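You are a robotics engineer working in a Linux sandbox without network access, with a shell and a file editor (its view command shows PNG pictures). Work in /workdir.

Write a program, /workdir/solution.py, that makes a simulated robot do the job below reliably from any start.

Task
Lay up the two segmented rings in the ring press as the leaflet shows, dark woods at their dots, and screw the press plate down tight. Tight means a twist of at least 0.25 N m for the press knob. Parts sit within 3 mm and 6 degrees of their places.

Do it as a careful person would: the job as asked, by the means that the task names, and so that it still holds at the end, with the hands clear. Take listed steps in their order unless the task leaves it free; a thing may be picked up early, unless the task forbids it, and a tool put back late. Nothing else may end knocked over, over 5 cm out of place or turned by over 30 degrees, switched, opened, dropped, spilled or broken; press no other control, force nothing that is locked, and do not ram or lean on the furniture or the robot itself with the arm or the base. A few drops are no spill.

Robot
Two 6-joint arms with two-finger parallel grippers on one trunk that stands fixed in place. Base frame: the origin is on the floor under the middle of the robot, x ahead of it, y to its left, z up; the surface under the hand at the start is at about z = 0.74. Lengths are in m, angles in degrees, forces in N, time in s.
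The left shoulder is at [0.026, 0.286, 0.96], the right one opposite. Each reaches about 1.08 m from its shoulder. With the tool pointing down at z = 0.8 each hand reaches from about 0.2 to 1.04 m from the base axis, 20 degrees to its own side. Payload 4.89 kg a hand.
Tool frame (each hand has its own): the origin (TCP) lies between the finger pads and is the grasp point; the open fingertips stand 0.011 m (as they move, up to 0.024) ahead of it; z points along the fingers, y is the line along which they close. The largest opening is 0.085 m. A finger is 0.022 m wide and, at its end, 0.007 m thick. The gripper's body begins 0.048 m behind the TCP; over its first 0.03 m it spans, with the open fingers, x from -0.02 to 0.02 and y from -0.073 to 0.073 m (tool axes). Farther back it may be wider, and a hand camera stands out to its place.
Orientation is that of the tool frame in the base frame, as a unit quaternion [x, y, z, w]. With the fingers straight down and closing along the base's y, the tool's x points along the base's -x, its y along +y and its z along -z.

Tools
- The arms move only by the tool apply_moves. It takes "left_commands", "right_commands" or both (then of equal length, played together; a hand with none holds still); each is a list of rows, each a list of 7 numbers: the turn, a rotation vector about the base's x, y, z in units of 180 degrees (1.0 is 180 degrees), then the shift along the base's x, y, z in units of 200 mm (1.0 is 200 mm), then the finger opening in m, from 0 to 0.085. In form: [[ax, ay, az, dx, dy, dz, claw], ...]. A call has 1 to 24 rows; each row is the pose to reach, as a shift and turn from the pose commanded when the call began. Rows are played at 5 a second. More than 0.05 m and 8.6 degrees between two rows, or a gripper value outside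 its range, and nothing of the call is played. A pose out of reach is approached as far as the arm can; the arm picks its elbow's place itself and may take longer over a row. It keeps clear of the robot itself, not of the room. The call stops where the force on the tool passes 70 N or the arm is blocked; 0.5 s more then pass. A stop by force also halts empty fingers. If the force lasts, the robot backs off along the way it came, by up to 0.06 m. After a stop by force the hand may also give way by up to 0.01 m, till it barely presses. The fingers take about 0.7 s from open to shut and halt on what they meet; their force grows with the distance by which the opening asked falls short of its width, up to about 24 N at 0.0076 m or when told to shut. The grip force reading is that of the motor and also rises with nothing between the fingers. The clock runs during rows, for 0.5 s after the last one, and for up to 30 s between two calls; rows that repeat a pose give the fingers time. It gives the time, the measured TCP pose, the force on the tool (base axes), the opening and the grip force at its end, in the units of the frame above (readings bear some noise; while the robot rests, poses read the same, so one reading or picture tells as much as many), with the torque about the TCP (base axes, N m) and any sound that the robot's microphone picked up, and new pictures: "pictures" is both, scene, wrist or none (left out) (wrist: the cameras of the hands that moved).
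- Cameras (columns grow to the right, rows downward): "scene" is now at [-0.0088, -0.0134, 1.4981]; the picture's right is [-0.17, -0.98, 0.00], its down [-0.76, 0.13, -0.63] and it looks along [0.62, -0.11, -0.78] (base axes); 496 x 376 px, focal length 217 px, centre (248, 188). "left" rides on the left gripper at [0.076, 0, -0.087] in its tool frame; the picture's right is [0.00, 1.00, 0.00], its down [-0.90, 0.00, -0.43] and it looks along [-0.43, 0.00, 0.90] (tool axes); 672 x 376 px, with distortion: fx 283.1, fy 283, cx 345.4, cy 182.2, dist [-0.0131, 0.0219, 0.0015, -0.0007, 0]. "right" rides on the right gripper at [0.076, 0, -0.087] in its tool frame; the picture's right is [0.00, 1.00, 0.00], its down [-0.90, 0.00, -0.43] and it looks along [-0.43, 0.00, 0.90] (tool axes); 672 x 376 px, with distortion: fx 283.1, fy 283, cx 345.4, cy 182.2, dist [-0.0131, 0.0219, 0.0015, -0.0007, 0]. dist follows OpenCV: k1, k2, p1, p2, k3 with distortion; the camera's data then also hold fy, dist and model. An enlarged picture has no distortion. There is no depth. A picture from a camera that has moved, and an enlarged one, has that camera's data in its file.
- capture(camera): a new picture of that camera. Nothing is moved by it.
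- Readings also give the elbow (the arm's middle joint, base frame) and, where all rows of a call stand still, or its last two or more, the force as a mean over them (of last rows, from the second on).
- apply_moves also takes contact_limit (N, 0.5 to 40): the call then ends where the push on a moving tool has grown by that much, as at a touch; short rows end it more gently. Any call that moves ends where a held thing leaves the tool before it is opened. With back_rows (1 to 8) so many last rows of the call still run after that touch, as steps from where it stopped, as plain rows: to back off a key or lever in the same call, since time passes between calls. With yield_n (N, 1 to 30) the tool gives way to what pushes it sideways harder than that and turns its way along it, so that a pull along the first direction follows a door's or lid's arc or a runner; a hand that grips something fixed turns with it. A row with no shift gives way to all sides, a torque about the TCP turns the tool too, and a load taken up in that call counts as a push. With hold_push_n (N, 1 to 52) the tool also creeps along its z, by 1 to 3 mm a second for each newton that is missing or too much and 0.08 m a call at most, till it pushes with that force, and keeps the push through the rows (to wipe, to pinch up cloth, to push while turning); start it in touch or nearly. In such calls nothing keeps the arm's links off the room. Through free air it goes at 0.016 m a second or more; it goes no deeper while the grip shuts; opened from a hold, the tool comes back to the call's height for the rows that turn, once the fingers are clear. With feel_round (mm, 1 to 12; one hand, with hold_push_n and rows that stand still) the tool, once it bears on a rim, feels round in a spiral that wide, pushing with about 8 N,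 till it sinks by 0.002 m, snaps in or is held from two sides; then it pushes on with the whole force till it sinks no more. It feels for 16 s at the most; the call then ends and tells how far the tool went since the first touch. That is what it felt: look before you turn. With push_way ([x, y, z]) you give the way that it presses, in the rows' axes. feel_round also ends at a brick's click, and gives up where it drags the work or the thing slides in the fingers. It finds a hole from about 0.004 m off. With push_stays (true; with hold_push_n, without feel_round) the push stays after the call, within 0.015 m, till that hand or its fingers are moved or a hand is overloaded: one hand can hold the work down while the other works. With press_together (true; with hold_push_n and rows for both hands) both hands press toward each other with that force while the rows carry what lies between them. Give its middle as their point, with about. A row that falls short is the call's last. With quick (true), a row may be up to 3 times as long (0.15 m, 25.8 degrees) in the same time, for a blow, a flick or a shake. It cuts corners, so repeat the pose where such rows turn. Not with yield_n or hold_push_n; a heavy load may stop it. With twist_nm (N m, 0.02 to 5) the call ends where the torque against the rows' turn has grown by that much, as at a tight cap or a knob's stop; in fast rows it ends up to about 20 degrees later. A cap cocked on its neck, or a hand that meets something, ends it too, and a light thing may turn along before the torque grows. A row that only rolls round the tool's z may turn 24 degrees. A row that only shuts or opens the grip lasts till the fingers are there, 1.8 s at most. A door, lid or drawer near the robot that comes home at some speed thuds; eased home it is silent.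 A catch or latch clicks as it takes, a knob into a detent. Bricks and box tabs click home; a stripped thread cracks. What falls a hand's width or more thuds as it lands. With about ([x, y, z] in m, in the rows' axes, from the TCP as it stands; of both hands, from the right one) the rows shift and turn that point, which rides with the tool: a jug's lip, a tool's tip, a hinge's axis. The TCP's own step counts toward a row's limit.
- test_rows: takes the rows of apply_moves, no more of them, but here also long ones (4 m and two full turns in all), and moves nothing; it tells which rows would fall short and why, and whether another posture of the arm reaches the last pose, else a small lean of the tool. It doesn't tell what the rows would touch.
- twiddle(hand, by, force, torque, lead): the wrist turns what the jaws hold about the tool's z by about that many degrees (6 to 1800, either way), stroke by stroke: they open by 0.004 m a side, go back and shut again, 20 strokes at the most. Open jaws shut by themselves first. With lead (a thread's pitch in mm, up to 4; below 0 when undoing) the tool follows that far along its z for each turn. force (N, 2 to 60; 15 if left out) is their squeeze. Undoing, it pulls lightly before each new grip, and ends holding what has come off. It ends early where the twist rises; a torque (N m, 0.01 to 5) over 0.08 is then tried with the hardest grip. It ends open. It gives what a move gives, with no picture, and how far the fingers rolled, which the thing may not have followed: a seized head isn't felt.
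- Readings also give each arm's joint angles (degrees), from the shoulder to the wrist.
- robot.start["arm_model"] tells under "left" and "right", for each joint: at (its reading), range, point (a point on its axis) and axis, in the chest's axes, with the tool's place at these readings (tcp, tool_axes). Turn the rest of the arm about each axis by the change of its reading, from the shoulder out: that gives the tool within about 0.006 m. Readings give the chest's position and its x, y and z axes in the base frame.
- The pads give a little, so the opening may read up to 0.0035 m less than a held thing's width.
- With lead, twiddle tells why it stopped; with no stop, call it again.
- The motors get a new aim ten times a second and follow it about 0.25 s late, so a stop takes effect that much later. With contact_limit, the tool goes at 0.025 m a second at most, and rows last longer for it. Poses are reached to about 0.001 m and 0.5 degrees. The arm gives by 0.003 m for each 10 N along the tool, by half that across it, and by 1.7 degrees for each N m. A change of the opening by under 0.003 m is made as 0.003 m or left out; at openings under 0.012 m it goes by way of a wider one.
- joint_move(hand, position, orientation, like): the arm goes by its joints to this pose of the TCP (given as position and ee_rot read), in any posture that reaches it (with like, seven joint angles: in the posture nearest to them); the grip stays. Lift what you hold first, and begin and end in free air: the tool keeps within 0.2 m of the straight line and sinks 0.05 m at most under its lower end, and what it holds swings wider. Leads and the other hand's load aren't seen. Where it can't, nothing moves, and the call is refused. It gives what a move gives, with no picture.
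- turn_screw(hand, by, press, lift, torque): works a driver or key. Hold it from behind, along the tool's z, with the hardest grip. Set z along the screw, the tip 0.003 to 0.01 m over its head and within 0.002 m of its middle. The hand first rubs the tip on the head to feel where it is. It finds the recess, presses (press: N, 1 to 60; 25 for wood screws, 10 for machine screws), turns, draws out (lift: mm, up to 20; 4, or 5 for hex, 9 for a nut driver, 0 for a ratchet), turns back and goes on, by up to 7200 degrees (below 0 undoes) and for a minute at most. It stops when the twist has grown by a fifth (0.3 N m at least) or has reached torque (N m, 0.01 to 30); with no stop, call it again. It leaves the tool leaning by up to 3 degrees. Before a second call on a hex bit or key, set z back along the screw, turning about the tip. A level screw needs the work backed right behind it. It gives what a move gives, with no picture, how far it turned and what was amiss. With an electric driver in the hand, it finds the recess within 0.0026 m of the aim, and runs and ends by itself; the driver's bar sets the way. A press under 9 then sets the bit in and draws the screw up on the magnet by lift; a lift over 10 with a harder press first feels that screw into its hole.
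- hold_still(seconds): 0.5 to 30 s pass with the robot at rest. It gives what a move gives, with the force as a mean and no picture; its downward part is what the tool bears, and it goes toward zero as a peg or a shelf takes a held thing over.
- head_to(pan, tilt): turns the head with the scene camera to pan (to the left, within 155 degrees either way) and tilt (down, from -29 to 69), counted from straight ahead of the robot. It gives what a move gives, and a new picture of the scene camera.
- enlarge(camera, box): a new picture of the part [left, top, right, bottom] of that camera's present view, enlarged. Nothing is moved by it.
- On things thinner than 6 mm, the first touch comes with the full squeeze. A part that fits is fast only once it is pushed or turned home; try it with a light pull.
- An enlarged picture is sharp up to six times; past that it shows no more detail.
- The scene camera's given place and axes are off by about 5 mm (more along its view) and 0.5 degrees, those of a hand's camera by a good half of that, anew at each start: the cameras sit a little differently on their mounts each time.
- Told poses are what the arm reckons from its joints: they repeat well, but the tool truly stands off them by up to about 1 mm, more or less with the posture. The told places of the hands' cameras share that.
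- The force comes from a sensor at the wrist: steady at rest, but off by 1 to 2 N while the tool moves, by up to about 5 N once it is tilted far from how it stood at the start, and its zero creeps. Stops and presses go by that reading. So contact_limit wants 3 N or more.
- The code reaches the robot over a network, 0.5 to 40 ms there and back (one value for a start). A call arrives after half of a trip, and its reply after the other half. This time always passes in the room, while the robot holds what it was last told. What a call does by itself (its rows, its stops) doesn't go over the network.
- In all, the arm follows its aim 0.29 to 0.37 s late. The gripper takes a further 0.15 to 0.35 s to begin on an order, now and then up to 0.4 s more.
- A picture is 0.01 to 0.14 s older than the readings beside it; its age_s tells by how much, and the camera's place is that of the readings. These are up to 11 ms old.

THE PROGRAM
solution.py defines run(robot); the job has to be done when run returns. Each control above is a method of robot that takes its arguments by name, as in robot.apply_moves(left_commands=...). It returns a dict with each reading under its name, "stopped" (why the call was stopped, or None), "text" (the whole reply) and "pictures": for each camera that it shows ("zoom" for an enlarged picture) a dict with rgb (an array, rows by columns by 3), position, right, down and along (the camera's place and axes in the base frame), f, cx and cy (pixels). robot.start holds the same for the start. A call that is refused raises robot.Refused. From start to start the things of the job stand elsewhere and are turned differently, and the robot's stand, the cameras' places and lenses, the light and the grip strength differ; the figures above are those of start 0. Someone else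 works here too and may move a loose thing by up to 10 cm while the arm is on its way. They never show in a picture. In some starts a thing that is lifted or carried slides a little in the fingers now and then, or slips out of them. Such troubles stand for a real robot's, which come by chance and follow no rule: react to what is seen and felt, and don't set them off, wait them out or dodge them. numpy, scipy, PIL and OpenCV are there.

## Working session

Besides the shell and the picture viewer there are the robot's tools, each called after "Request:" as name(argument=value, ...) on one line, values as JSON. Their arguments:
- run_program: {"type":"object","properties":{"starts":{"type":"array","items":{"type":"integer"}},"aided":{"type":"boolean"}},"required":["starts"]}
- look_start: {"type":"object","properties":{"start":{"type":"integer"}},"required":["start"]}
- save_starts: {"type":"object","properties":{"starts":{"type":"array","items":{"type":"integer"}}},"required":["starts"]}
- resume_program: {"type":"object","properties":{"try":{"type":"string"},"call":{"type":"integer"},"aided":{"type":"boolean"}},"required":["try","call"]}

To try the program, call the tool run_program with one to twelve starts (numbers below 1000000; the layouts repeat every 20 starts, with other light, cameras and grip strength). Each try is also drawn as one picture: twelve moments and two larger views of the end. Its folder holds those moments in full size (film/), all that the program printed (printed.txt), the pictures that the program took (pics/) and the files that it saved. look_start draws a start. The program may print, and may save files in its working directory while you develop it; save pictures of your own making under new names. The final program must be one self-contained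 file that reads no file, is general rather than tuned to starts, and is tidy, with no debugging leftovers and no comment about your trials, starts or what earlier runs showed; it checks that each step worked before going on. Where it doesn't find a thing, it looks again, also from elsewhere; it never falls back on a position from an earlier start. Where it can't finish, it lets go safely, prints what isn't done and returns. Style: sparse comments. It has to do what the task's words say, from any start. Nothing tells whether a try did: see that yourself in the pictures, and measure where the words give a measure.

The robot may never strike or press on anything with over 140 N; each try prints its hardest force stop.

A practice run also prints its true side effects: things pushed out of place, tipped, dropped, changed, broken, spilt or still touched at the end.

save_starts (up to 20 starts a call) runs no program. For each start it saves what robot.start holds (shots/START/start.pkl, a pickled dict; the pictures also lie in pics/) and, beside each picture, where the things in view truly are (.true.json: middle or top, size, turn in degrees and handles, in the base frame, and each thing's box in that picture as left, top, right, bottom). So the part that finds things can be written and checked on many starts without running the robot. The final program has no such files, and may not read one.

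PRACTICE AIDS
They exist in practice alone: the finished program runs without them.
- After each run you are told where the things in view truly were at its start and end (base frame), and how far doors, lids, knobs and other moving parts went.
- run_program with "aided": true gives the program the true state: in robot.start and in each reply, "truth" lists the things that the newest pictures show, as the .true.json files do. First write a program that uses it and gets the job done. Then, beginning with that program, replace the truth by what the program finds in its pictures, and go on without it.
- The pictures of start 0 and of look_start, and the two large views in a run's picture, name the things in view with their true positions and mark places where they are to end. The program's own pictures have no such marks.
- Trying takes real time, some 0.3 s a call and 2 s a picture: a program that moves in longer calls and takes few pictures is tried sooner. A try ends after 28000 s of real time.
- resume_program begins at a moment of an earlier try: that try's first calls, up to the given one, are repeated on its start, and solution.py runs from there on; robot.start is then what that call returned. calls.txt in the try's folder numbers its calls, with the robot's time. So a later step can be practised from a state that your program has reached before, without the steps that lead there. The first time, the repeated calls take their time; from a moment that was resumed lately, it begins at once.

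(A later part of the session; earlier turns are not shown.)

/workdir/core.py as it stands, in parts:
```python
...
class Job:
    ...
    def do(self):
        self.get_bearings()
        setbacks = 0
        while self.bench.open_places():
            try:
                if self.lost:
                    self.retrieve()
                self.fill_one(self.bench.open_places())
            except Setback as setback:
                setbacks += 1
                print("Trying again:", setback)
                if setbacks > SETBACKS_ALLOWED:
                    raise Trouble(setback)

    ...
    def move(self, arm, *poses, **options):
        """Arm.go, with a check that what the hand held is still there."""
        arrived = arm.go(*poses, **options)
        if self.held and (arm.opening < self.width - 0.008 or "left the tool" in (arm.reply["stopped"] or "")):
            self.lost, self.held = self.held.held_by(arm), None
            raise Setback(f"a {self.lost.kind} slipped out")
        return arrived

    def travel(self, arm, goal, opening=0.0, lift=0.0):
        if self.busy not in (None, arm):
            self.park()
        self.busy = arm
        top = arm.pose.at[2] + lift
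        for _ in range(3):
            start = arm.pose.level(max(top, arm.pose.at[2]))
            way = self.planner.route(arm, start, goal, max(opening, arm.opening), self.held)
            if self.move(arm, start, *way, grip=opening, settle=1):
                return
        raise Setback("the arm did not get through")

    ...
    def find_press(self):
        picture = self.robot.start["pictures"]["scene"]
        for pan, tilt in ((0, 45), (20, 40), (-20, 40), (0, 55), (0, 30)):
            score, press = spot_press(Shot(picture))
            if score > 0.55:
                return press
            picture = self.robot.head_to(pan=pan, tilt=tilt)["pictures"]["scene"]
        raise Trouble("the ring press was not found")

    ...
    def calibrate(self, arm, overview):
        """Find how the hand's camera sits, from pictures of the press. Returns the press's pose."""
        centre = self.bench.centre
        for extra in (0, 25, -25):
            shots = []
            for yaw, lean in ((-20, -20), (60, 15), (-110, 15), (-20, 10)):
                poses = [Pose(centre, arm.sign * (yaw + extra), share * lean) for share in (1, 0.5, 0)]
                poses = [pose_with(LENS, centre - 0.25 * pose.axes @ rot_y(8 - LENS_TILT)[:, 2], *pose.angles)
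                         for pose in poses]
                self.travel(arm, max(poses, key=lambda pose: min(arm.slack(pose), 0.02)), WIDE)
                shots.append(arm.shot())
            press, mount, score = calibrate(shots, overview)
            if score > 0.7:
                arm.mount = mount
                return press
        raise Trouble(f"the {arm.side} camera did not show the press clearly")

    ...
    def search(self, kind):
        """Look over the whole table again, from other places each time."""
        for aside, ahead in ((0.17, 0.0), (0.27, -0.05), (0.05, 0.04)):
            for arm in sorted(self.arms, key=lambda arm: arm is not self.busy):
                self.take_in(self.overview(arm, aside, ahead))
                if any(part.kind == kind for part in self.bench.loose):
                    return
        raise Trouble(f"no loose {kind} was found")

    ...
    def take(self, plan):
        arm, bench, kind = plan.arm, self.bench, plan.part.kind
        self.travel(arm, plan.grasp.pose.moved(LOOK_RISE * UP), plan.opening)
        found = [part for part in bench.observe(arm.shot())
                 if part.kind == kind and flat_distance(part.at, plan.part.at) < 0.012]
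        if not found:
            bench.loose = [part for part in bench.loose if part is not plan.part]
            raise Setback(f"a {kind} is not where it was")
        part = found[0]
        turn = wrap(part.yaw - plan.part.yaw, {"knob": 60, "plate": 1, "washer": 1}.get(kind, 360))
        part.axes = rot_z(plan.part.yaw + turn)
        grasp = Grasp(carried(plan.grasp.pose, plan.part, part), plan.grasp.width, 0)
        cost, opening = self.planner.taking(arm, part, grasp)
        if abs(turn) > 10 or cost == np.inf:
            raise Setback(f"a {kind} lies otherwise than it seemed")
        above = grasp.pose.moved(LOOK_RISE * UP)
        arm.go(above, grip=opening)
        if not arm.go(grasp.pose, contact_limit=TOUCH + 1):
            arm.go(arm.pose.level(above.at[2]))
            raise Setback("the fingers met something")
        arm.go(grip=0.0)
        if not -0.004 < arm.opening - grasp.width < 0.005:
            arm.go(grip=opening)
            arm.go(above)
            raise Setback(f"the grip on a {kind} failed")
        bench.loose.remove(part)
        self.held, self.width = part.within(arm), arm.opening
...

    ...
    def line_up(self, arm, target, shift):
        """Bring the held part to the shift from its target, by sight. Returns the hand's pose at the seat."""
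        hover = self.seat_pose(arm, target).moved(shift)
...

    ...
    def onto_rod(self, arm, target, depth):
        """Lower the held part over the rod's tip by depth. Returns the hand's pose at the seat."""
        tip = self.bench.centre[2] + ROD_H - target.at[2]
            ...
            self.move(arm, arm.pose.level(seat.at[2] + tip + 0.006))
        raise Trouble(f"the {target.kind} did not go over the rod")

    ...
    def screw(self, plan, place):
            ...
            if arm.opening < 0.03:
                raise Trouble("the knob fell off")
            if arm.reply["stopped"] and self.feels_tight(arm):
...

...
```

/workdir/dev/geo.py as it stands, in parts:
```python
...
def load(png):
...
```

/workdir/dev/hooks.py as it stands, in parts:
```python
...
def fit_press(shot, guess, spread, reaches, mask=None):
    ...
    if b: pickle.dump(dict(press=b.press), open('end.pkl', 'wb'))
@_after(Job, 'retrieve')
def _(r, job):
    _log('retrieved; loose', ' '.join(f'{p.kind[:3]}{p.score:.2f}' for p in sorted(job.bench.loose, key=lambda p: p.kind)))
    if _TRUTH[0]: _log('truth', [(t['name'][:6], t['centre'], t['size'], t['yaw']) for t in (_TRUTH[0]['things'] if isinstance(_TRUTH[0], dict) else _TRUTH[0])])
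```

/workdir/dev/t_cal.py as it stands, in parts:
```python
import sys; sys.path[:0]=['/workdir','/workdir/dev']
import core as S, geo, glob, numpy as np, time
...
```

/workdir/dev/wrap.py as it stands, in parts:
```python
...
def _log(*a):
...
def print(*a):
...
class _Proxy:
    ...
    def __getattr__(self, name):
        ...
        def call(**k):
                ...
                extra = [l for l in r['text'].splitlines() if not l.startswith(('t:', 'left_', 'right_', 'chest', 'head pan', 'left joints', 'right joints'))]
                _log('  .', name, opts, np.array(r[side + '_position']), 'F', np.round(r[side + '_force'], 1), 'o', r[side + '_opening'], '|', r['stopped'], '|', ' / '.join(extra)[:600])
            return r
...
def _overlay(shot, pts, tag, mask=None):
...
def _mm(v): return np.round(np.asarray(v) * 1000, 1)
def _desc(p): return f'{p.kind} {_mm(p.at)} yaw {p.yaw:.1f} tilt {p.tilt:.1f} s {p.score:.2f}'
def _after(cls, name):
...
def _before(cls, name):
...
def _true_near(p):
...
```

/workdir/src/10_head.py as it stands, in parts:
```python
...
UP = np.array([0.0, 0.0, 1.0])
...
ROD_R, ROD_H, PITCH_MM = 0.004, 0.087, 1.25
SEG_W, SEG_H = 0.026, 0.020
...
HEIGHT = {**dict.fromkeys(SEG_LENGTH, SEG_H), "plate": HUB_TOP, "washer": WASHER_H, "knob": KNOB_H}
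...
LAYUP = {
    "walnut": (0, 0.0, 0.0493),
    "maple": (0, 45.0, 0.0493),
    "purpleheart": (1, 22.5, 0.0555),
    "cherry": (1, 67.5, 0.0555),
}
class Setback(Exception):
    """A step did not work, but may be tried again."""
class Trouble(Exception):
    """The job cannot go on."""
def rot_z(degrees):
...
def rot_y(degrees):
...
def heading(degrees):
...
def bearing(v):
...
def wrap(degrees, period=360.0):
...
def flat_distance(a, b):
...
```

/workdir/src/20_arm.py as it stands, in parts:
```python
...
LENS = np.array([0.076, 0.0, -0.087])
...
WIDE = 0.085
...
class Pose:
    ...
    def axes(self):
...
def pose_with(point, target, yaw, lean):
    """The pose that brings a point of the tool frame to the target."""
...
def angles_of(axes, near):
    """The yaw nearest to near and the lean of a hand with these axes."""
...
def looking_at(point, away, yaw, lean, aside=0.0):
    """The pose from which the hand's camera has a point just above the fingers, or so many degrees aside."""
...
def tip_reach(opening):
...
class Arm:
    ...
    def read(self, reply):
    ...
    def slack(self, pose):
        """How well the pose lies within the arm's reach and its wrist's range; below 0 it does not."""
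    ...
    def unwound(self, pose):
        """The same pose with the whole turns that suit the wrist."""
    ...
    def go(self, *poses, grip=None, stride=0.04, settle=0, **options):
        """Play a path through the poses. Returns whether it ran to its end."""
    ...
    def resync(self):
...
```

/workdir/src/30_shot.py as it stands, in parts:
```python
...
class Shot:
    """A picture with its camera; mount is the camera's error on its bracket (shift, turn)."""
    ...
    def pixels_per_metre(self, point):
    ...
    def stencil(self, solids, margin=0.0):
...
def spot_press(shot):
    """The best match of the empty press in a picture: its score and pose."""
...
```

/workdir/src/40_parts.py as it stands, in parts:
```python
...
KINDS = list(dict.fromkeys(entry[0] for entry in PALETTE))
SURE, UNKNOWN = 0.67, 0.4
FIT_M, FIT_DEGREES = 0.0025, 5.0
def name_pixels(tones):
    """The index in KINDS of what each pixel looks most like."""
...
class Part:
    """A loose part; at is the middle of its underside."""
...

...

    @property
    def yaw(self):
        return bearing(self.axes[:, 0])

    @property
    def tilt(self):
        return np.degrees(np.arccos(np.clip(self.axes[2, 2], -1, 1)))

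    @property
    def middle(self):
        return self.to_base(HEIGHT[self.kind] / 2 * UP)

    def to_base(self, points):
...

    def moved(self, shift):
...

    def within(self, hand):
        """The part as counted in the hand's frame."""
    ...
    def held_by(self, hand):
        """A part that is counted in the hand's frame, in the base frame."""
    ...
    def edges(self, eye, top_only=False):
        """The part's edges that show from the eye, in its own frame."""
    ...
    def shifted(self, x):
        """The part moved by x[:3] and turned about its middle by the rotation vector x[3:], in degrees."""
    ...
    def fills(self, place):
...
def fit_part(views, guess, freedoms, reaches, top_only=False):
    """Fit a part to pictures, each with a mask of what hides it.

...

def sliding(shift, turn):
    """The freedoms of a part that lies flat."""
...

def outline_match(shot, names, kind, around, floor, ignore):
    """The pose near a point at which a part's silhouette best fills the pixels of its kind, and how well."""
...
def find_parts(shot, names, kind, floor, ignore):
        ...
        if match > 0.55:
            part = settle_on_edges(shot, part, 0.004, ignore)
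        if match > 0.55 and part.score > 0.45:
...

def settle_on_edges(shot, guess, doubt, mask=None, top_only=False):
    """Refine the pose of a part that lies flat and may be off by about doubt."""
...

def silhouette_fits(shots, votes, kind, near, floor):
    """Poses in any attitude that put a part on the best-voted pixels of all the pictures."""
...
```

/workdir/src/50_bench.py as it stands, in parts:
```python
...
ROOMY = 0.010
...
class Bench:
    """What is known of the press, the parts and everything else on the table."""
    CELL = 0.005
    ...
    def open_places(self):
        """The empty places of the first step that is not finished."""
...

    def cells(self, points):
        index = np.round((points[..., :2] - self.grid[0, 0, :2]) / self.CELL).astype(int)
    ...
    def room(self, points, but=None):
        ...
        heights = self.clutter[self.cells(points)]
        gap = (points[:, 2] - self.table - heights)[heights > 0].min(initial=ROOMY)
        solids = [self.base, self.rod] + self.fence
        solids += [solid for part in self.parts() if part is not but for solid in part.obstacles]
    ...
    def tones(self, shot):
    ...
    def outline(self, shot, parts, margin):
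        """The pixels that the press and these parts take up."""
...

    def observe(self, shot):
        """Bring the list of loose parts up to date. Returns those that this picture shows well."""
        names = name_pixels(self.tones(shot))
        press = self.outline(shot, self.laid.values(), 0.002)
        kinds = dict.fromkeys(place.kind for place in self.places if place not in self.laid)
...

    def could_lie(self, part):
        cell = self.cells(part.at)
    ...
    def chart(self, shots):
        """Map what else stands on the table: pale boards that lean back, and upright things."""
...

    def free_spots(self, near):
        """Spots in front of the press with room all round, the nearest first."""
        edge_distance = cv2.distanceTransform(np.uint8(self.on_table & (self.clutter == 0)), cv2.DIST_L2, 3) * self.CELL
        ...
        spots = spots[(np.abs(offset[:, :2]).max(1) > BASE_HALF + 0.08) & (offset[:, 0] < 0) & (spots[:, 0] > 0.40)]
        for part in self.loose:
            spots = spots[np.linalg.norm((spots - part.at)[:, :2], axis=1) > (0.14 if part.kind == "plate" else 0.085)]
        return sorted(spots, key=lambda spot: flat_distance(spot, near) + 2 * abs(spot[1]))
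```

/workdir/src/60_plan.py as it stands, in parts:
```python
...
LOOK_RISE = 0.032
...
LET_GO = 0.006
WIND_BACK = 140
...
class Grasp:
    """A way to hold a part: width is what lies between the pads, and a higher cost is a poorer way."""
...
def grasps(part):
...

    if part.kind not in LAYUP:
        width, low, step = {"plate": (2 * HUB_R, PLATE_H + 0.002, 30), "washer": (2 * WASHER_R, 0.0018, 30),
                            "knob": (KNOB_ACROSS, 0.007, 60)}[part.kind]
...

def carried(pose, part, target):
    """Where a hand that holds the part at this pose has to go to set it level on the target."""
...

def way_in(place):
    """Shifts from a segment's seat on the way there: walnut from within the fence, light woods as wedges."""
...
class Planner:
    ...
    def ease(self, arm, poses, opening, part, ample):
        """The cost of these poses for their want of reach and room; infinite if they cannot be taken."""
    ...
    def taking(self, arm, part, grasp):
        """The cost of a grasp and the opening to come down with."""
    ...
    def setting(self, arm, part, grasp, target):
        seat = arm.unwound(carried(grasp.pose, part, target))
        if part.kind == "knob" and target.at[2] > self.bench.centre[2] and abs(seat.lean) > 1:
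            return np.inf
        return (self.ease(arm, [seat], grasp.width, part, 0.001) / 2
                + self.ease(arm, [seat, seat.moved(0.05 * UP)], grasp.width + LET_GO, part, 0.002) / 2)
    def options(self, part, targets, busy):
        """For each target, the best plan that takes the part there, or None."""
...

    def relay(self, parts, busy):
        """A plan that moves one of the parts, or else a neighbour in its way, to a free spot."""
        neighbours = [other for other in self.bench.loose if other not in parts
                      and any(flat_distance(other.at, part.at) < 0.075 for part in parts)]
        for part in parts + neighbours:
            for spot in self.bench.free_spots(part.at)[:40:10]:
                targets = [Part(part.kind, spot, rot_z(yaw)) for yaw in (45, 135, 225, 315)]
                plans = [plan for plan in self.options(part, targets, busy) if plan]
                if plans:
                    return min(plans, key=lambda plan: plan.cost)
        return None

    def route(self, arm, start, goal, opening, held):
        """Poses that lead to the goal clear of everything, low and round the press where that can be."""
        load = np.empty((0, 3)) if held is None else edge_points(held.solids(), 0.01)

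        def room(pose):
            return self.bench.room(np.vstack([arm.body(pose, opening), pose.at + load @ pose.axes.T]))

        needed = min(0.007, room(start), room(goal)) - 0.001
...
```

```bash
cd /workdir && cat > dev/ed.py <<'E'
def sub(p, *pairs):
    s=open(p).read()
    for a,b in pairs:
        assert s.count(a)==1,(p,a,s.count(a))
        s=s.replace(a,b)
    open(p,'w').write(s)
def between(p, a, b, new):
    s=open(p).read(); i=s.index(a); j=s.index(b,i+1) if b else len(s)
    open(p,'w').write(s[:i]+new+s[j:])
E
python - <<'E'
import sys; sys.path.insert(0,'dev')
from ed import *
P='src/40_parts.py'
between(P,'def sliding(','def outline_match','''def settle(views, guess, doubt, tilt=0, top_only=False):
    """Refine the pose of a part that may be off by about doubt; with no tilt it stays on its level."""
    reach = max(3.0, doubt * views[0][0].pixels_per_metre(guess.at))
    reaches = (reach, 0.7 * reach, max(2.5, 0.4 * reach), 2, 2)
    freedoms = np.diag([doubt, doubt, doubt * bool(tilt), tilt, tilt, 8])
    return best_of(fit_part(views, guess.shifted(np.append([0, 0, 0], turn * guess.axes[:, 2])),
                            freedoms[freedoms.any(1)], reaches, top_only)
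                   for turn in ((0, 20, -20) if guess.kind == "knob" else (0,)))


def best_of(parts):
    return max(parts, key=lambda part: part.score)


''')
between(P,'def settle_on_edges','def silhouette_fits','')
sub(P,("settle_on_edges(shot, part, 0.004, ignore)","settle([(shot, ignore)], part, 0.004)"),
("SURE, UNKNOWN",'LOOKALIKE = {"maple": "plate", "plate": "maple", "washer": "maple"}\nSURE, UNKNOWN'),
('''    @property
    def middle(self):''','''    @property
    def askew(self):
        return self.tilt > FIT_DEGREES

    @property
    def top(self):
        return np.vstack(self.solids())[:, 2].max()

    @property
    def middle(self):'''))

P='src/50_bench.py'
sub(P,('''        gap = (points[:, 2] - self.table - heights)[heights > 0].min(initial=ROOMY)
''','''        gap = (points[:, 2] - self.table - heights).min(initial=ROOMY)
'''),
('''    def cells(self''','''    def strays(self):
        """The loose parts that do not lie flat on the table, the highest first."""
        return sorted((part for part in self.loose if part.askew or part.at[2] > self.table + 0.002),
                      key=lambda part: -part.top)

    def forget(self, part):
        self.loose = [other for other in self.loose if other is not part]

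    def cells(self'''),
('''    def observe(self, shot):''','''    def hiding(self, shots, z):
        """Each picture with the pixels of what reaches above the level z."""
        solids = [self.base.corners, self.rod.corners] + [solid for part in self.parts() for solid in part.solids()]
        return [(shot, shot.stencil([solid for solid in solids if solid[:, 2].max() > z + 0.003], 0.001)) for shot in shots]

    def offset(self, shot, also=()):
        """How far the press seems to stand from its charted place in this picture."""
        solids = [self.rod.corners] + [solid for part in [*self.parts(), *also] for solid in part.solids()]
        press, score = fit_press(shot, self.press, [0.002, 0.002, 0.0007, 0.3], (5, 4, 3, 2, 2), shot.stencil(solids, 0.002))
        return (press - self.press)[:3] * (score > 0.5)

    def observe(self, shot):'''),
("press = self.outline(shot, self.laid.values(), 0.002)","press = self.outline(shot, [*self.laid.values(), *self.strays()], 0.002)"),
('''    def could_lie(self''','''    def locate(self, shots, kind, near):
        """A part in any attitude round about a point, or None."""
        solids = [self.rod.corners] + [solid for part in self.parts() for solid in part.solids()]
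        twins = [solid for part in self.parts() if part.kind == kind for solid in part.solids()]
        votes = []
        for shot in shots:
            names = name_pixels(self.tones(shot))
            similar = (names == KINDS.index(LOOKALIKE.get(kind, kind))) & (self.outline(shot, self.parts(), 0.002) == 0)
            vote = np.max([names == KINDS.index(kind), 0.8 * similar, 0.25 * shot.stencil(solids)], 0).astype(np.float32)
            vote[shot.stencil(twins + [self.base.corners] * (kind == "plate"), 0.002) > 0] *= UNKNOWN
            votes.append(vote)
        fits = []
        for guess in silhouette_fits(shots, votes, kind, near, self.table):
            part = settle(self.hiding(shots, guess.middle[2]), guess, 0.003, tilt=8)
            part.score = (part.score + guess.score) / 2
            fits.append(part)
        part = best_of(fits)
        return self.at_rest(part) if part.score > 0.55 and self.could_lie(part) else None

    def at_rest(self, part):
        """The part levelled if it nearly is; a round one that is not gets its y level."""
        if not part.askew:
            at = part.middle - HEIGHT[part.kind] / 2 * UP
            at[2] = self.table if at[2] < self.table + 0.003 else at[2]
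            return Part(part.kind, at, rot_z(part.yaw), part.score)
        if part.kind not in LAYUP:
            return Part(part.kind, part.at, rot_z(bearing(part.axes[:, 2])) @ rot_y(part.tilt), part.score)
        return part

    def enter(self, part):
        """Count a part as laid if it fills an empty place, and else as loose."""
        for place in self.places:
            if place.kind == part.kind != "knob" and place not in self.laid and part.fills(place):
                self.laid[place] = part
                return
        self.loose.append(part)

    def could_lie(self'''),
('''    def free_spots(self, near):
        """Spots in front of the press with room all round, the nearest first."""''','''    def free_spots(self, part):
        """Spots in front of the press with room all round for the part, the nearest first."""'''),
('''        for part in self.loose:
            spots = spots[np.linalg.norm((spots - part.at)[:, :2], axis=1) > (0.14 if part.kind == "plate" else 0.085)]
        return sorted(spots, key=lambda spot: flat_distance(spot, near) + 2 * abs(spot[1]))''',
'''        for other in self.loose:
            berth = 0.125 if "plate" in (part.kind, other.kind) else 0.085
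            spots = spots[np.linalg.norm((spots - other.at)[:, :2], axis=1) > berth * (other is not part)]
        return sorted(spots, key=lambda spot: flat_distance(spot, part.at) + 2 * abs(spot[1]))'''))

P='src/60_plan.py'
sub(P,('''    if part.kind not in LAYUP:
        width, low''','''    if part.askew:
        return rough_grasps(part)
    if part.kind not in LAYUP:
        width, low'''))
between(P,'def carried(','def way_in','''def rough_grasps(part):
    """Ways to hold a part that does not lie flat, well enough to move it."""
    handle = part.solids()[part.kind == "plate"]
    normals = part.axes.T[{"plate": [1], "knob": [1], "washer": [2, 1]}.get(part.kind, [0, 2])]
    found = []
    for normal, turn in itertools.product(normals[np.abs(normals[:, 2]) < 0.77], (90, -90)):
        yaw, width = bearing(normal) + turn, np.ptp(handle @ heading(bearing(normal)))
        for lean, deep, ahead in itertools.product((0, 20, -20, 37, -35, 55, 70), (0.006, 0.002, -0.003), (0, 0.007, -0.007)):
            pose = pose_with((tip_reach(width) - deep) * UP, handle.mean(0) + ahead * heading(yaw), yaw, lean)
            found.append(Grasp(pose, width, abs(lean) / 30 + 300 * (0.006 - deep) + 200 * abs(ahead) + 4 * abs(normal[2])))
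    return found


def carried(pose, part, target):
    """Where a hand that holds the part at this pose has to go to set it on the target."""
    angles = angles_of(target.axes @ part.axes.T @ pose.axes, pose.yaw)
    return pose_with((part.middle - pose.at) @ pose.axes, target.middle, *angles)


''')
sub(P,('''        if part.kind == "knob" and target.at[2] > self.bench.centre[2] and abs(seat.lean) > 1:
            return np.inf
''','''        roll = abs((target.axes @ part.axes.T @ grasp.pose.axes)[2, 1])
        upright = part.kind != "knob" or target.at[2] < self.bench.centre[2] or abs(seat.lean) < 4
        if roll > 0.77 or not -45 < seat.lean < 75 or not upright:
            return np.inf
'''),
("                    if part.kind not in LAYUP:\n","                    if part.kind not in LAYUP and target in self.bench.places:\n"))
between(P,"    def relay(","    def route(",'''    def relay(self, parts, busy):
        """A plan that moves one of the parts, or else a neighbour in its way, to a free spot."""
        neighbours = [other for other in self.bench.loose if other not in parts
                      and any(flat_distance(other.at, part.at) < 0.075 for part in parts)]
        for part in parts + neighbours:
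            for targets in self.asides(part):
                plans = [plan for plan in self.options(part, targets, busy) if plan]
                if plans:
                    return min(plans, key=lambda plan: plan.cost)
        return None

    def asides(self, part):
        """Groups of poses in which to set the part aside: flat, or failing that on its side."""
        for tips in [(0,)] + [(90, -90)] * bool(part.askew):
            for spot in self.bench.free_spots(part)[:40:10]:
                turned = [Part(part.kind, spot, rot_z(yaw) @ rot_y(tip)) for yaw in (45, 135, 225, 315) for tip in tips]
                yield [one.moved(spot - [*one.middle[:2], np.vstack(one.solids())[:, 2].min()]) for one in turned]

''')
E
cat > src/70_job.py <<'E'


# ---------------------------------------------------------------- the job

TOUCH = 4.0
TWIDDLE_NM, TIGHT_NM = 0.40, 0.35
STEPS_ALLOWED = 90


class Job:
    def __init__(self, robot):
        self.robot = robot
        self.arms = [Arm(robot, side) for side in ("left", "right")]
        self.bench = self.planner = self.busy = None
        self.held, self.width = None, 0.0
        self.lost, self.unchecked = [], False

    def do(self):
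        self.get_bearings()
        for _ in range(STEPS_ALLOWED):
            try:
                if self.held:
                    self.put_by()
                elif self.lost:
                    self.retrieve(self.lost.pop())
                elif self.unchecked:
                    self.review()
                elif self.bench.open_places():
                    self.fill_one(self.bench.open_places())
                else:
                    return
            except Setback as setback:
                print("Trying again:", setback)
        raise Trouble("too many steps had to be repeated")

    def left_to_do(self):
        if self.bench is None:
            return "everything"
        kinds = [place.kind for place in self.bench.places if place not in self.bench.laid]
        return ", ".join(f"{kinds.count(kind)} {kind}" for kind in dict.fromkeys(kinds)) or "nothing"

    def withdraw(self):
        """Set down what is held and take the hand clear."""
        arm = self.busy
        if self.held:
            try:
                self.put_by()
            except (Setback, Trouble):
                if self.held:
                    arm.go(arm.pose.level(self.bench.table + 0.015), contact_limit=TOUCH)
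                    self.let_go(arm)
        if arm:
            try:
                self.park()
            except Setback:
                arm.go(arm.pose.moved(0.1 * UP))

    # Getting about

    def move(self, arm, *poses, **options):
        """Arm.go, with a check that what the hand held is still there."""
        arrived = arm.go(*poses, **options)
        if self.held and (arm.opening < 0.6 * self.width or "left the tool" in (arm.reply["stopped"] or "")):
            self.lose(self.held.held_by(arm))
            arm.go(arm.pose.moved(0.05 * UP), grip=self.width)
            raise Setback(f"a {self.lost[-1].kind} slipped out")
        return arrived

    def lose(self, part):
        self.held = None
        self.bench.forget(part)
        self.lost.append(part)
        self.unchecked |= flat_distance(part.at, self.bench.centre) < (0.20 if part.kind == "plate" else 0.13)

    def travel(self, arm, goal, opening=0.0, lift=0.0):
        if self.busy not in (None, arm):
            self.park()
        self.busy = arm
        top = arm.pose.at[2] + lift
        for _ in range(3):
            start = arm.pose.level(max(top, arm.pose.at[2]))
            way = self.planner.route(arm, start, goal, max(opening, arm.opening), self.held)
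            if self.move(arm, start, *way, grip=opening, settle=1):
                return
        raise Setback("the arm did not get through")

    def park(self):
        self.travel(self.busy, self.busy.home, self.busy.grip)
        self.busy = None

    # Looking

    def get_bearings(self):
        self.chart_from(self.find_press())
        for arm in self.arms:
            arm.go(arm.home)
        shots, presses = [], []
        for arm in self.arms:
            overview = self.overview(arm)
            presses.append(self.calibrate(arm, overview))
            shots += overview
        self.chart_from(np.mean(presses, 0))
        self.take_in(shots)

    def chart_from(self, press):
        self.bench = Bench(press)
        self.planner = Planner(self.bench, self.arms)

    def take_in(self, shots):
        for shot in shots:
            self.bench.observe(shot)
        self.bench.chart(shots)

    def find_press(self):
        picture = self.robot.start["pictures"]["scene"]
        for pan, tilt in ((0, 45), (20, 40), (-20, 40), (0, 55), (0, 30)):
            score, press = spot_press(Shot(picture))
            if score > 0.55:
                return press
            picture = self.robot.head_to(pan=pan, tilt=tilt)["pictures"]["scene"]
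        raise Trouble("the ring press was not found")

    def overview(self, arm, aside=0.17, ahead=0.0):
        shots = []
        for x, lean in ((-0.21, 22), (-0.12, 12), (-0.02, 3), (0.06, -12)):
            eye = self.bench.centre + [x + ahead, arm.sign * aside, 0.29]
            self.travel(arm, pose_with(LENS, eye, 0, lean), 0.0)
            shots.append(arm.shot())
        return shots

    def calibrate(self, arm, overview):
        """Find how the hand's camera sits, from pictures of the press. Returns the press's pose."""
        for extra in (0, 25, -25):
            shots = []
            for yaw, lean in ((-20, -20), (60, 15), (-110, 15), (-20, 10)):
                poses = [looking_at(self.bench.centre, 0.25, arm.sign * (yaw + extra), share * lean) for share in (1, 0.5, 0)]
                self.travel(arm, max(poses, key=lambda pose: min(arm.slack(pose), 0.02)), WIDE)
                shots.append(arm.shot())
            press, mount, score = calibrate(shots, overview)
            if score > 0.7:
                arm.mount = mount
                return press
        raise Trouble(f"the {arm.side} camera did not show the press clearly")

    def survey(self, point):
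        """Pictures of a point from three sides."""
        arm, shots = self.busy, []
        for lean, aside in ((17, 28), (-10, 0), (17, -28)):
            poses = (arm.unwound(looking_at(point, away, yaw, lean - less, aside))
                     for yaw, less, away in itertools.product((0, 45, -45, 90, -90, 180), (0, 12), (0.24, 0.28)))
            pose = next((pose for pose in poses if self.planner.ease(arm, [pose], WIDE, None, ROOMY) < 2), None)
            if pose:
                self.travel(arm, pose, WIDE)
                shots.append(arm.shot())
        if len(shots) < 2:
            raise Setback("there is no good view")
        return shots

    def search(self, kind):
        """Look over the whole table again, from other places each time, and over the press."""
        for aside, ahead in ((0.17, 0.0), (0.27, -0.05), (0.05, 0.04)):
            for arm in sorted(self.arms, key=lambda arm: arm is not self.busy):
                self.take_in(self.overview(arm, aside, ahead))
                if any(part.kind == kind for part in self.bench.loose):
                    return
            if self.retrieve(Part(kind, self.bench.centre)):
                return
        raise Trouble(f"no loose {kind} was found")

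    def retrieve(self, lost):
        """Find a part round about where it was last known, however it lies now."""
        bench = self.bench
        near = np.append(lost.middle[:2], bench.table + 0.02)
        shots = self.survey(near)
        part = bench.locate(shots, lost.kind, near)
        if part:
            bench.enter(part)
        for shot in shots:
            bench.observe(shot)
        return part

    def measure(self, shots, place):
        """The laid part as the pictures show it, counted from the press."""
        guess = self.bench.laid[place]
        return settle(self.bench.hiding(shots, guess.top), guess, 0.003, tilt=2 * (len(shots) > 1), top_only=True)

    def aligned(self, shot):
        shot.at = shot.at - self.bench.offset(shot)
        return shot

    def inspect(self, arm, place):
        """Enter a part that was just let go as laid; unless it shows in its place, a review is due."""
        laid = self.bench.laid
        laid[place] = place
        part = self.measure([self.aligned(arm.shot())], place)
        good = part.score > 0.6 and part.fills(place)
        if good:
            laid[place] = part
        self.unchecked |= not good or (place.kind in LAYUP and len(laid) % 8 == 0)

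    def review(self):
        """Measure the uppermost laid parts from above, and give up those that are out of place."""
        laid = self.bench.laid
        if laid:
            level = max(place.at[2] for place in laid)
            shots = [self.aligned(shot) for shot in self.survey(np.append(self.bench.centre[:2], level + SEG_H))]
            for place in [place for place in laid if place.at[2] == level]:
                part = self.measure(shots, place)
                del laid[place]
                if part.score < 0.55:
                    self.lost.append(place)
                else:
                    self.bench.enter(self.bench.at_rest(part))
        self.unchecked = False

    # Taking

    def fill_one(self, places):
        kind, strays = places[0].kind, self.bench.strays()
        parts = strays[:1] or [part for part in self.bench.loose if part.kind == kind]
        if not parts:
            return self.search(kind)
        parts.sort(key=lambda part: (part.score < SURE, flat_distance(part.at, self.bench.centre)))
        parts = parts[:len(places)]
        ready = parts[0].kind == kind and not parts[0].askew and len(strays) < 2
        direct = ready and self.planner.direct(parts, places, self.busy)
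        plan = direct or self.planner.relay(parts, self.busy)
        if plan is None:
            raise Trouble(f"there is no room to take a {parts[0].kind}")
        self.take(plan)
        place = min(places, key=lambda place: flat_distance(place.at, plan.target.at))
        if not direct:
            self.set_aside(plan.arm, plan.target)
        elif kind in LAYUP:
            self.lay(plan.arm, place)
        elif kind == "knob":
            self.screw(plan.arm, plan.target, place)
        else:
            self.slip_over_rod(plan.arm, plan.target, place)

    def take(self, plan):
        arm, part = plan.arm, plan.part
        self.planner.tried.append((arm, part.at, plan.grasp.pose.yaw))
        self.travel(arm, plan.grasp.pose.moved(LOOK_RISE * UP), plan.opening)
        grasp, opening = plan.grasp, plan.opening
        if not part.askew:
            part = self.look_closely(arm, part)
            grasp = Grasp(carried(grasp.pose, plan.part, part), grasp.width, 0)
            cost, opening = self.planner.taking(arm, part, grasp)
            if cost == np.inf:
                raise Setback(f"a {part.kind} has less room than it seemed")
        above = grasp.pose.moved(LOOK_RISE * UP)
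        arm.go(above, grip=opening)
        if arm.go(grasp.pose, contact_limit=TOUCH + 1):
            arm.go(grip=0.0)
            least = 0.005 if part.askew else grasp.width - 0.004
            if least < arm.opening < grasp.width + 0.005:
                self.bench.forget(part)
                self.held, self.width = part.within(arm), arm.opening
                self.held.at[1] *= part.askew or grasp.width > 0.05
                return
            arm.go(grip=opening)
        arm.go(arm.pose.level(above.at[2]))
        self.lose(part)
        raise Setback(f"the grip on a {part.kind} failed")

    def look_closely(self, arm, expected):
        """The part under the hand, if it lies as expected."""
        bench, kind, shot = self.bench, expected.kind, arm.shot()
        near = [part for part in bench.observe(shot) if part.kind == kind and flat_distance(part.at, expected.at) < 0.022]
        bench.forget(expected)
        if not near:
            part = settle(bench.hiding([shot], expected.top), expected, 0.004, top_only=expected.at[2] > bench.table)
            if part.score < 0.7:
                self.lose(expected)
                raise Setback(f"a {kind} is not where it was")
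            near = [part]
            bench.loose.append(part)
        part = near[0]
        turn = wrap(part.yaw - expected.yaw, {"knob": 60, "plate": 1, "washer": 1}.get(kind, 360))
        if abs(turn) > 10 or flat_distance(part.at, expected.at) > 0.005:
            self.planner.tried.pop()
            raise Setback(f"a {kind} lies otherwise than it seemed")
        part.axes = rot_z(expected.yaw + turn)
        return part

    def look_at_held(self, arm, shot):
        """Measure how the part sits in the fingers, where it may have slid."""
        guess, views = self.held.held_by(arm), [(shot, None)]
        ahead, closing = heading(arm.pose.yaw), arm.axes[:, 1]
        freedoms = np.array([[*0.003 * ahead, 0, 0, 0], [*0.0004 * closing, 0, 0, 0], [*0.0005 * UP, 0, 0, 0],
                             [0, 0, 0, *1.0 * closing], [0, 0, 0, *(3 if guess.kind == "knob" else 0.5) * UP]])
        part = fit_part(views, guess, freedoms, (7, 5, 3, 2, 2))
        if part.score < 0.85:
            slid = best_of(fit_part(views, guess.shifted(np.append(shift * ahead, turn * closing)),
                                    freedoms * np.c_[[1, 1, 6, 5, 1]], (9, 7, 5, 3, 2, 2))
                           for shift in (-0.007, 0, 0.007) for turn in (-12, 0, 12))
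            part = slid if slid.score > part.score + 0.15 else part
        if part.score > 0.5:
            self.held = part.within(arm)
        return part

    # Putting down

    def seat_pose(self, arm, target):
        return arm.unwound(carried(arm.pose, self.held.held_by(arm.pose), target))

    def setting(self, arm, target):
        return self.planner.setting(arm, self.held.held_by(arm.pose), Grasp(arm.pose, self.width, 0), target)

    def line_up(self, arm, target, shift):
        """Bring the held part to the shift from its target, by sight. Returns the hand's pose at the seat."""
        hover = self.seat_pose(arm, target).moved(shift)
        self.travel(arm, hover, lift=0.05 * (flat_distance(arm.at, hover.at) > 0.005 or arm.at[2] < hover.at[2] - 0.005))
        shot = arm.shot()
        seen = self.look_at_held(arm, shot)
        seat = self.seat_pose(arm, target).moved(self.bench.offset(shot, [seen]))
        slid = flat_distance(seat.moved(shift).at, hover.at) > 0.004 or abs(seat.lean - hover.lean) > 3
        if slid and self.setting(arm, target) == np.inf:
            raise Setback(f"the {target.kind} has slid in the fingers")
        self.move(arm, seat.moved(shift))
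        return seat

    def let_go(self, arm, spare=LET_GO):
        self.held = None
        arm.go(grip=self.width + spare)
        arm.go(arm.pose.moved(0.04 * UP))

    def lay(self, arm, place):
        shifts = way_in(place)
        seat = self.line_up(arm, place, shifts[0])
        self.move(arm, *(seat.moved(shift) for shift in shifts[1:]), seat.moved(-0.0025 * UP), contact_limit=TOUCH)
        if arm.at[2] - seat.at[2] > 0.013:
            self.unchecked = True
            raise Setback(f"the {place.kind} met something on its way in")
        if arm.at[2] - seat.at[2] > 0.002:
            inward = seat.moved(-0.0008 * place.axes[:, 0])
            raised = arm.pose.moved(0.002 * UP)
            self.move(arm, raised, inward.level(raised.at[2]))
            self.move(arm, inward.moved(-0.0025 * UP), contact_limit=TOUCH + 2)
        self.unchecked |= arm.at[2] - seat.at[2] > 0.0025
        self.let_go(arm)
        self.inspect(arm, place)

    def onto_rod(self, arm, target, depth):
        """Lower the held part over the rod's tip by depth. Returns the hand's pose at the seat."""
        tip = self.bench.centre[2] + ROD_H - target.at[2]
        for _ in range(3):
            seat = self.line_up(arm, target, (tip + 0.006) * UP)
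            goal = seat.moved((tip - depth) * UP)
            self.move(arm, goal.moved(-0.002 * UP), stride=0.01, contact_limit=TOUCH + 2)
            if arm.at[2] - goal.at[2] > min(0.003, depth / 2):
                self.move(arm, settle=2, hold_push_n=6, feel_round=4, push_way=[0, 0, -1])
                arm.resync()
            if arm.at[2] - goal.at[2] < min(0.003, depth / 2):
                return seat
            self.move(arm, arm.pose.level(seat.at[2] + tip + 0.006))
        raise Setback(f"the {target.kind} did not go over the rod")

    def slip_over_rod(self, arm, target, place):
        self.onto_rod(arm, target, self.bench.centre[2] + ROD_H - place.at[2])
        self.let_go(arm, 0.012)
        self.inspect(arm, place)

    def screw(self, arm, target, place):
        seat = self.onto_rod(arm, target, 0.003)
        self.move(arm, arm.pose.moved(yaw=-2 * WIND_BACK), hold_push_n=4)
        arm.resync()
        started = arm.pose
        self.move(arm, started.moved(0.0045 * UP), settle=1)
        if arm.at[2] - started.at[2] > 0.003:
            raise Setback("the knob did not take the thread")
        self.move(arm, arm.pose.moved(-0.003 * UP))
        self.held = None
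        for _ in range(8):
            arm.read(self.robot.twiddle(hand=arm.side, by=900, lead=PITCH_MM, torque=TWIDDLE_NM))
            arm.resync()
            gone = arm.opening < 0.03
            tight = not gone and arm.reply["stopped"] and self.feels_tight(arm)
            if gone or tight:
                break
        down = arm.at[2] - seat.at[2] < 0.004
        arm.go(grip=0.06)
        arm.go(arm.pose.moved(0.04 * UP))
        if gone:
            self.lose(place)
            raise Setback("the knob fell off")
        if not (tight and down):
            raise Trouble("the knob did not come down tight")
        self.bench.laid[place] = place

    def feels_tight(self, arm):
        """Turn the knob on in small steps till it bears the twist, if it does."""
        zero, twists = arm.twist, [0.0, 0.0]
        arm.go(grip=0.0)
        while len(twists) < 12 and np.mean(twists[-2:]) < TIGHT_NM:
            arm.go(arm.pose.moved(yaw=-2), settle=2)
            twists.append(arm.twist - zero)
        arm.go(grip=0.06)
        return np.mean(twists[-2:]) >= TIGHT_NM

    def put_by(self):
        """Set the held part on a free spot, to take it anew."""
        arm = self.busy
        for targets in self.planner.asides(self.held.held_by(arm.pose)):
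            target = min(targets, key=lambda target: self.setting(arm, target))
            if self.setting(arm, target) < np.inf:
                return self.set_aside(arm, target)
        raise Trouble(f"there is no free spot for the {self.held.kind}")

    def set_aside(self, arm, target):
        seat = self.seat_pose(arm, target)
        self.travel(arm, seat.moved(LOOK_RISE * UP), lift=0.05)
        self.move(arm, seat.moved(-0.004 * UP), contact_limit=TOUCH)
        if target.askew and target.kind != "knob":
            self.topple(arm, target)
        else:
            self.let_go(arm, 0.012)
        self.lose(target)

    def topple(self, arm, part):
        """Let go of a part that stands on its side, and tip it over with one pad, sweeping up and across."""
        self.held = None
        opening = 0.07
        arm.go(grip=opening)
        across = arm.pose.axes[:, 1]
        tips = np.append(part.middle[:2], part.top - 0.008) + (opening - self.width - 0.004) / 2 * across
        start = pose_with(tip_reach(opening) * UP, tips, arm.pose.yaw, 0)
        arm.go(start, start.moved(0.010 * across + 0.008 * UP), start.moved(0.026 * across + 0.014 * UP), contact_limit=TOUCH + 4)
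        arm.go(arm.pose.moved(0.04 * UP))


def run(robot):
    job = Job(robot)
    try:
        job.do()
    except (Trouble, Setback, robot.Refused) as trouble:
        print(f"Not finished: {trouble}. Left to do: {job.left_to_do()}.")
    else:
        print("Done: both rings are laid up and the press plate is screwed down tight.")
    job.withdraw()
E
python - <<'E'
import sys; sys.path.insert(0,'/workdir/dev')
from ed import *
between('/workdir/dev/hooks.py',"@_after(Job, 'retrieve')",None,'''@_after(Job, 'retrieve')
def _(r, job, lost):
    _log('RETRIEVED', lost.kind, _desc(r) + _true_near(r) if r else None, '; loose', ' '.join(f'{p.kind[:3]}{p.score:.2f}' for p in sorted(job.bench.loose, key=lambda p: p.kind)))
@_before(Bench, 'locate')
def _(b, shots, kind, near):
    pickle.dump(dict(press=b.press, shots=[{**s.__dict__, 'rgb': s.rgb.astype(np.float16)} for s in shots], kind=kind, near=near, truth=_TRUTH[0], loose=[(p.kind, p.at, p.axes, p.score) for p in b.loose],
         laid=[(b.places.index(k), p.kind, p.at, p.axes, p.score) for k, p in b.laid.items()]), open(f'locate_{_N[0]:04d}.pkl', 'wb'))
@_after(Bench, 'locate')
def _(r, b, shots, kind, near):
    if r:
        for i, s in enumerate(shots[1:2]): _overlay(s, r.to_base(r.edges(s.at)[:, 0]), f'loc{i}')
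@_after(Job, 'measure')
def _(r, job, shots, place): _log('measure', len(shots), place.kind, _mm((r.middle - place.middle) @ place.axes), f'{wrap(r.yaw - place.yaw):.1f} tilt {r.tilt:.1f} s {r.score:.2f}', _true_near(r))
@_before(Job, 'let_go')
def _(job, arm, *a): _log('let go')
''')
sub('/workdir/dev/wrap.py',("'F', np.round(r[side + '_force'], 1),","'F', np.round(r[side + '_force'], 1), 'T', r[side + '_torque'][2],"),
("""{wrap(t['yaw'] - p.yaw):.1f}\"""","""{wrap(t['yaw'] - p.yaw):.1f} ttilt {t.get('tilt')}\""""))
E
cat > dev/x_resume.py <<'E'

def _restore(job, path):
    d = pickle.load(open(path, 'rb')); job.chart_from(d['press']); b = job.bench
    for a, m in zip(job.arms, d['mounts']): a.mount = m
    b.loose = [Part(*p) for p in d['loose']]; b.laid = {b.places[i]: Part(*p) for i, *p in d['laid']}
    b.clutter = d['clutter'].astype(np.float32); b.on_table = d['on_table']; b.bare = d['bare']
    job.busy = next((a for a in job.arms if a.side == d['busy']), None)
E
cat > /tmp/x.py <<'E'
def _gb(job):
    _restore(job, '/workdir/runs/016_start10/state_0196.pkl')
    job.lose([p for p in job.bench.loose if p.kind == 'purpleheart'][0])
Job.get_bearings = _gb
STEPS_ALLOWED = 5
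E
./mk.sh dev/x_resume.py /tmp/x.py; cat dev/x_knob.py | head -20
```

```text
import numpy as np
def run(robot):
    side='right'
    def show(tag,r):
        extra = [l for l in r['text'].splitlines() if not l.startswith(('t:', 'left_', 'right_', 'chest', 'head pan', 'left joints', 'right joints'))]
        print(tag,round(r['t'],1),np.round(r[side+'_position'],4),'F',np.round(r[side+'_force'],1),'T',np.round(r[side+'_torque'],2),'o',r[side+'_opening'],'j',r[side+'_joint angles'][6],' / '.join(extra)[:260])
    def mv(tag,rows,**k):
        r=robot.apply_moves(**{side+'_commands':[[0,0,a/180,0,0,z/200,g] for a,z,g in rows]},**k); show(tag,r); return r
    show('start',robot.start)
    for i in range(9):
        r=mv('down',[(0,-1.5 if i else -6,0)]*3)
        if r[side+'_force'][2]>6: break
    mv('up',[(0,2,0)]*3)
    mv('up',[(0,2,0)]*3)
    mv('push',[(0,0,0)]*6,hold_push_n=6)
    mv('roll',[(-20*i,0,0) for i in range(1,8)],hold_push_n=6)
    mv('up',[(0,2,0)]*3)
    mv('up',[(0,2,0)]*3)
    robot.capture(camera=side)
```

Request:
resume_program(try="016_start10", call=196, aided=true)

```text
start 10: the program ran to its end; ended at 373 s after 37 calls; force stops 0; side effects: none; picture: runs/017_start10/film.png
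truly, at the start (base frame, m): walnut segment middle [0.412, 0.054, 0.75], turned -119.0 degrees; walnut segment middle [0.618, -0.228, 0.75], turned 157.0 degrees; walnut segment middle [0.573, 0.314, 0.75], turned -11.0 degrees; walnut segment middle [0.437, -0.185, 0.75], turned 175.0 degrees; maple segment middle [0.473, 0.151, 0.75], turned 112.0 degrees; maple segment middle [0.667, 0.367, 0.75], turned -113.0 degrees; maple segment middle [0.448, -0.099, 0.75], turned -3.0 degrees; maple segment middle [0.455, 0.304, 0.75], turned 62.0 degrees; purpleheart segment middle [0.613, 0.212, 0.75], turned 175.0 degrees; purpleheart segment middle [0.614, -0.113, 0.75], turned 1.0 degrees; purpleheart segment middle [0.522, -0.136, 0.75], turned -159.0 degrees; purpleheart segment middle [0.699, -0.245, 0.75], turned -170.0 degrees; cherry segment middle [0.539, 0.188, 0.75], turned -179.0 degrees; cherry segment middle [0.775, -0.096, 0.75], turned 6.0 degrees; cherry segment middle [0.667, 0.195, 0.75], turned 175.0 degrees; cherry segment middle [0.675, 0.287, 0.75], turned -15.0 degrees
truly, at the end (base frame, m): walnut segment middle [0.669, 0.045, 0.768], turned 0.0 degrees; walnut segment middle [0.62, -0.005, 0.768], turned -90.0 degrees; walnut segment middle [0.571, 0.045, 0.768], turned 180.0 degrees; walnut segment middle [0.62, 0.094, 0.768], turned 90.0 degrees; maple segment middle [0.586, 0.08, 0.768], turned 135.0 degrees; maple segment middle [0.655, 0.08, 0.768], turned 45.0 degrees; maple segment middle [0.586, 0.01, 0.768], turned -135.0 degrees; maple segment middle [0.655, 0.01, 0.768], turned -45.0 degrees; purpleheart segment middle [0.435, 0.008, 0.753], turned -5.0 degrees; purpleheart segment middle [0.671, 0.066, 0.788], turned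 22.0 degrees; purpleheart segment middle [0.642, -0.007, 0.788], turned -68.0 degrees; purpleheart segment middle [0.569, 0.023, 0.788], turned -157.0 degrees; cherry segment middle [0.539, 0.188, 0.75], turned -179.0 degrees; cherry segment middle [0.775, -0.096, 0.75], turned 6.0 degrees; cherry segment middle [0.667, 0.195, 0.75], turned 175.0 degrees; cherry segment middle [0.675, 0.287, 0.75], turned -15.0 degrees
Not finished: too many steps had to be repeated. Left to do: 1 purpleheart, 4 cherry, 1 plate, 1 washer, 1 knob.
```

```bash
cd /workdir && cut -c1-230 runs/017_start10/log.txt; ls runs/017_start10
```

```text
[1 313s]   . apply_moves {'left_commands': 10} [0.6395 0.0721 0.8656] F [-0.2  0.7  0. ] T 0.02 o 0.0851 | None | 
[3 315s]   . apply_moves {'left_commands': 5} [0.5729 0.1846 0.8996] F [ 0.1 -0.7 -0.4] T 0.01 o 0.0851 | None | 
[5 316s]   . apply_moves {'left_commands': 5} [0.6394 0.2973 0.8651] F [0.1 0.5 0. ] T 0.03 o 0.0851 | None | 
[6 316s] RETRIEVED purpleheart purpleheart [592.8 171.  752.4] yaw 36.8 tilt 89.4 s 0.90 true-est [ 0.4 -0.8  0.5] 33.2 ttilt 90 ; loose che0.89 che0.91 che0.87 che0.83 kno0.92 pla0.86 pur0.90 was0.83
[6 316s] TAKE left purpleheart [592.8 171.  752.4] yaw 36.8 tilt 89.4 s 0.90 cost 0.5 lean 0 yaw -11 open 0.034 -> purpleheart [423.3  -2.  752.3] yaw 45.0 tilt 90.0 s 0.00
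[7 323s]   . apply_moves {'left_commands': 5} [0.5943 0.1809 0.8031] F [ 0.1  0.4 -0.1] T -0.02 o 0.0348 | None | 
[8 324s]   . apply_moves {'left_commands': 1} [0.5944 0.181  0.8031] F [0.1 0.2 0.1] T -0.02 o 0.0348 | None | 
[9 326s]   . apply_moves {'left_commands': 1, 'contact_limit': 5.0} [0.5946 0.181  0.7709] F [ 0.1 -0.3 -0.1] T 0.0 o 0.0348 | None | 
[10 327s]   . apply_moves {'left_commands': 1} [0.5947 0.181  0.771 ] F [0. 0. 0.] T 0.01 o 0.02 | None | 
[11 330s]   . apply_moves {'left_commands': 12} [0.4307 0.005  0.8031] F [ 0.1 -0.2  0. ] T -0.01 o 0.02 | None | 
[12 333s]   . apply_moves {'left_commands': 1, 'contact_limit': 4.0} [0.4308 0.0051 0.7708] F [ 0.2 -0.3  0.5] T 0.0 o 0.02 | stopped in row 1 (left hand): the force on the tool changed by as much as was asked; the commanded pose 
[13 334s]   . apply_moves {'left_commands': 1} [0.4308 0.0051 0.7709] F [ 0.2 -0.2  0.1] T 0.0 o 0.0703 | None | 
[14 337s]   . apply_moves {'left_commands': 3, 'contact_limit': 8.0} [0.465  0.0398 0.7876] F [-0.1 -0.6 -0.1] T -0.01 o 0.0703 | None | 
[15 338s]   . apply_moves {'left_commands': 1} [0.4646 0.0398 0.8278] F [-0.1  0.2 -0.4] T -0.02 o 0.0703 | None | 
[16 340s]   . apply_moves {'left_commands': 8} [ 0.4752 -0.1079  0.8657] F [-0.4  0.3  0.1] T 0.0 o 0.0851 | None | 
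[18 342s]   . apply_moves {'left_commands': 5} [0.4096 0.0054 0.8996] F [ 0.3 -0.5 -0.3] T 0.0 o 0.0851 | None | 
[20 343s]   . apply_moves {'left_commands': 5} [0.4754 0.1175 0.8659] F [ 0.1  0.4 -0.2] T 0.0 o 0.0851 | None | 
[21 343s] RETRIEVED purpleheart purpleheart [427.5   1.4 752.1] yaw 39.5 tilt 88.9 s 0.92 true-est [ 0.5 -0.6  0.7] -92.5 ttilt 90 ; loose che0.91 che0.83 che0.86 che0.88 kno0.81 pla0.86 pur0.92 was0.83
[21 343s] TAKE left purpleheart [427.5   1.4 752.1] yaw 39.5 tilt 88.9 s 0.92 cost 0.1 lean 0 yaw -44 open 0.035 -> purpleheart [423.3  -2.  752.3] yaw 45.0 tilt 90.0 s 0.00
[22 350s]   . apply_moves {'left_commands': 7} [0.4351 0.0087 0.8028] F [-0.1 -0.1  0.1] T -0.02 o 0.0344 | None | 
[23 351s]   . apply_moves {'left_commands': 1} [0.435  0.0088 0.8027] F [0.1 0.1 0. ] T -0.01 o 0.0344 | None | 
[24 352s]   . apply_moves {'left_commands': 1, 'contact_limit': 5.0} [0.4339 0.0089 0.7704] F [ 0.   0.2 -0.2] T 0.02 o 0.0344 | None | 
[25 354s]   . apply_moves {'left_commands': 1} [0.4343 0.0088 0.7706] F [-0.1 -0.2  0.1] T 0.0 o 0.02 | None | 
[26 355s]   . apply_moves {'left_commands': 4} [0.4296 0.0051 0.803 ] F [-0.1  0.1 -0.2] T -0.01 o 0.02 | None | 
[27 358s]   . apply_moves {'left_commands': 1, 'contact_limit': 4.0} [0.4301 0.0049 0.7702] F [0.1 0.2 0.1] T 0.01 o 0.02 | stopped in row 1 (left hand): the force on the tool changed by as much as was asked; the commanded pose no
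[28 359s]   . apply_moves {'left_commands': 1} [0.4303 0.0047 0.7705] F [ 0.2 -0.3 -0.2] T 0.01 o 0.0703 | None | 
[29 362s]   . apply_moves {'left_commands': 3, 'contact_limit': 8.0} [0.4651 0.0402 0.7878] F [-0.2 -0.6 -0.6] T 0.0 o 0.0703 | None | 
[30 363s]   . apply_moves {'left_commands': 1} [0.4654 0.0402 0.8283] F [-0.2  0.3 -0.4] T -0.01 o 0.0703 | None | 
[31 365s]   . apply_moves {'left_commands': 8} [ 0.475  -0.1075  0.8657] F [0.2 0.4 0. ] T 0.01 o 0.0851 | None | 
[33 367s]   . apply_moves {'left_commands': 5} [0.4093 0.0054 0.8991] F [-0.2 -0.6 -0.1] T 0.02 o 0.0851 | None | 
[35 368s]   . apply_moves {'left_commands': 5} [0.4751 0.1176 0.8662] F [-0.1 -0.3  0.7] T -0.01 o 0.0851 | None | 
[36 368s] RETRIEVED purpleheart purpleheart [427.5   1.5 752.1] yaw 49.0 tilt 88.9 s 0.92 true-est [ 0.4 -0.6  0.7] -54.0 ttilt 90 ; loose che0.91 che0.83 che0.85 che0.87 kno0.78 pla0.86 pur0.92 was0.83
[36 368s] PRINT Not finished: too many steps had to be repeated. Left to do: 1 purpleheart, 4 cherry, 1 plate, 1 washer, 1 knob.
[37 373s]   . apply_moves {'left_commands': 12} [0.4195 0.4498 1.0999] F [-0.1  0.  -0.3] T -0.02 o 0.0851 | None | 
[37 373s] END cpu 11.651985874
calls.txt
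end.pkl
film
film.png
locate_0006.pkl
locate_0021.pkl
locate_0036.pkl
log.txt
ov_0006_loc0.jpg
ov_0021_loc0.jpg
ov_0036_loc0.jpg
pics
printed.txt
solution.py
state_0006.pkl
state_0021.pkl
```

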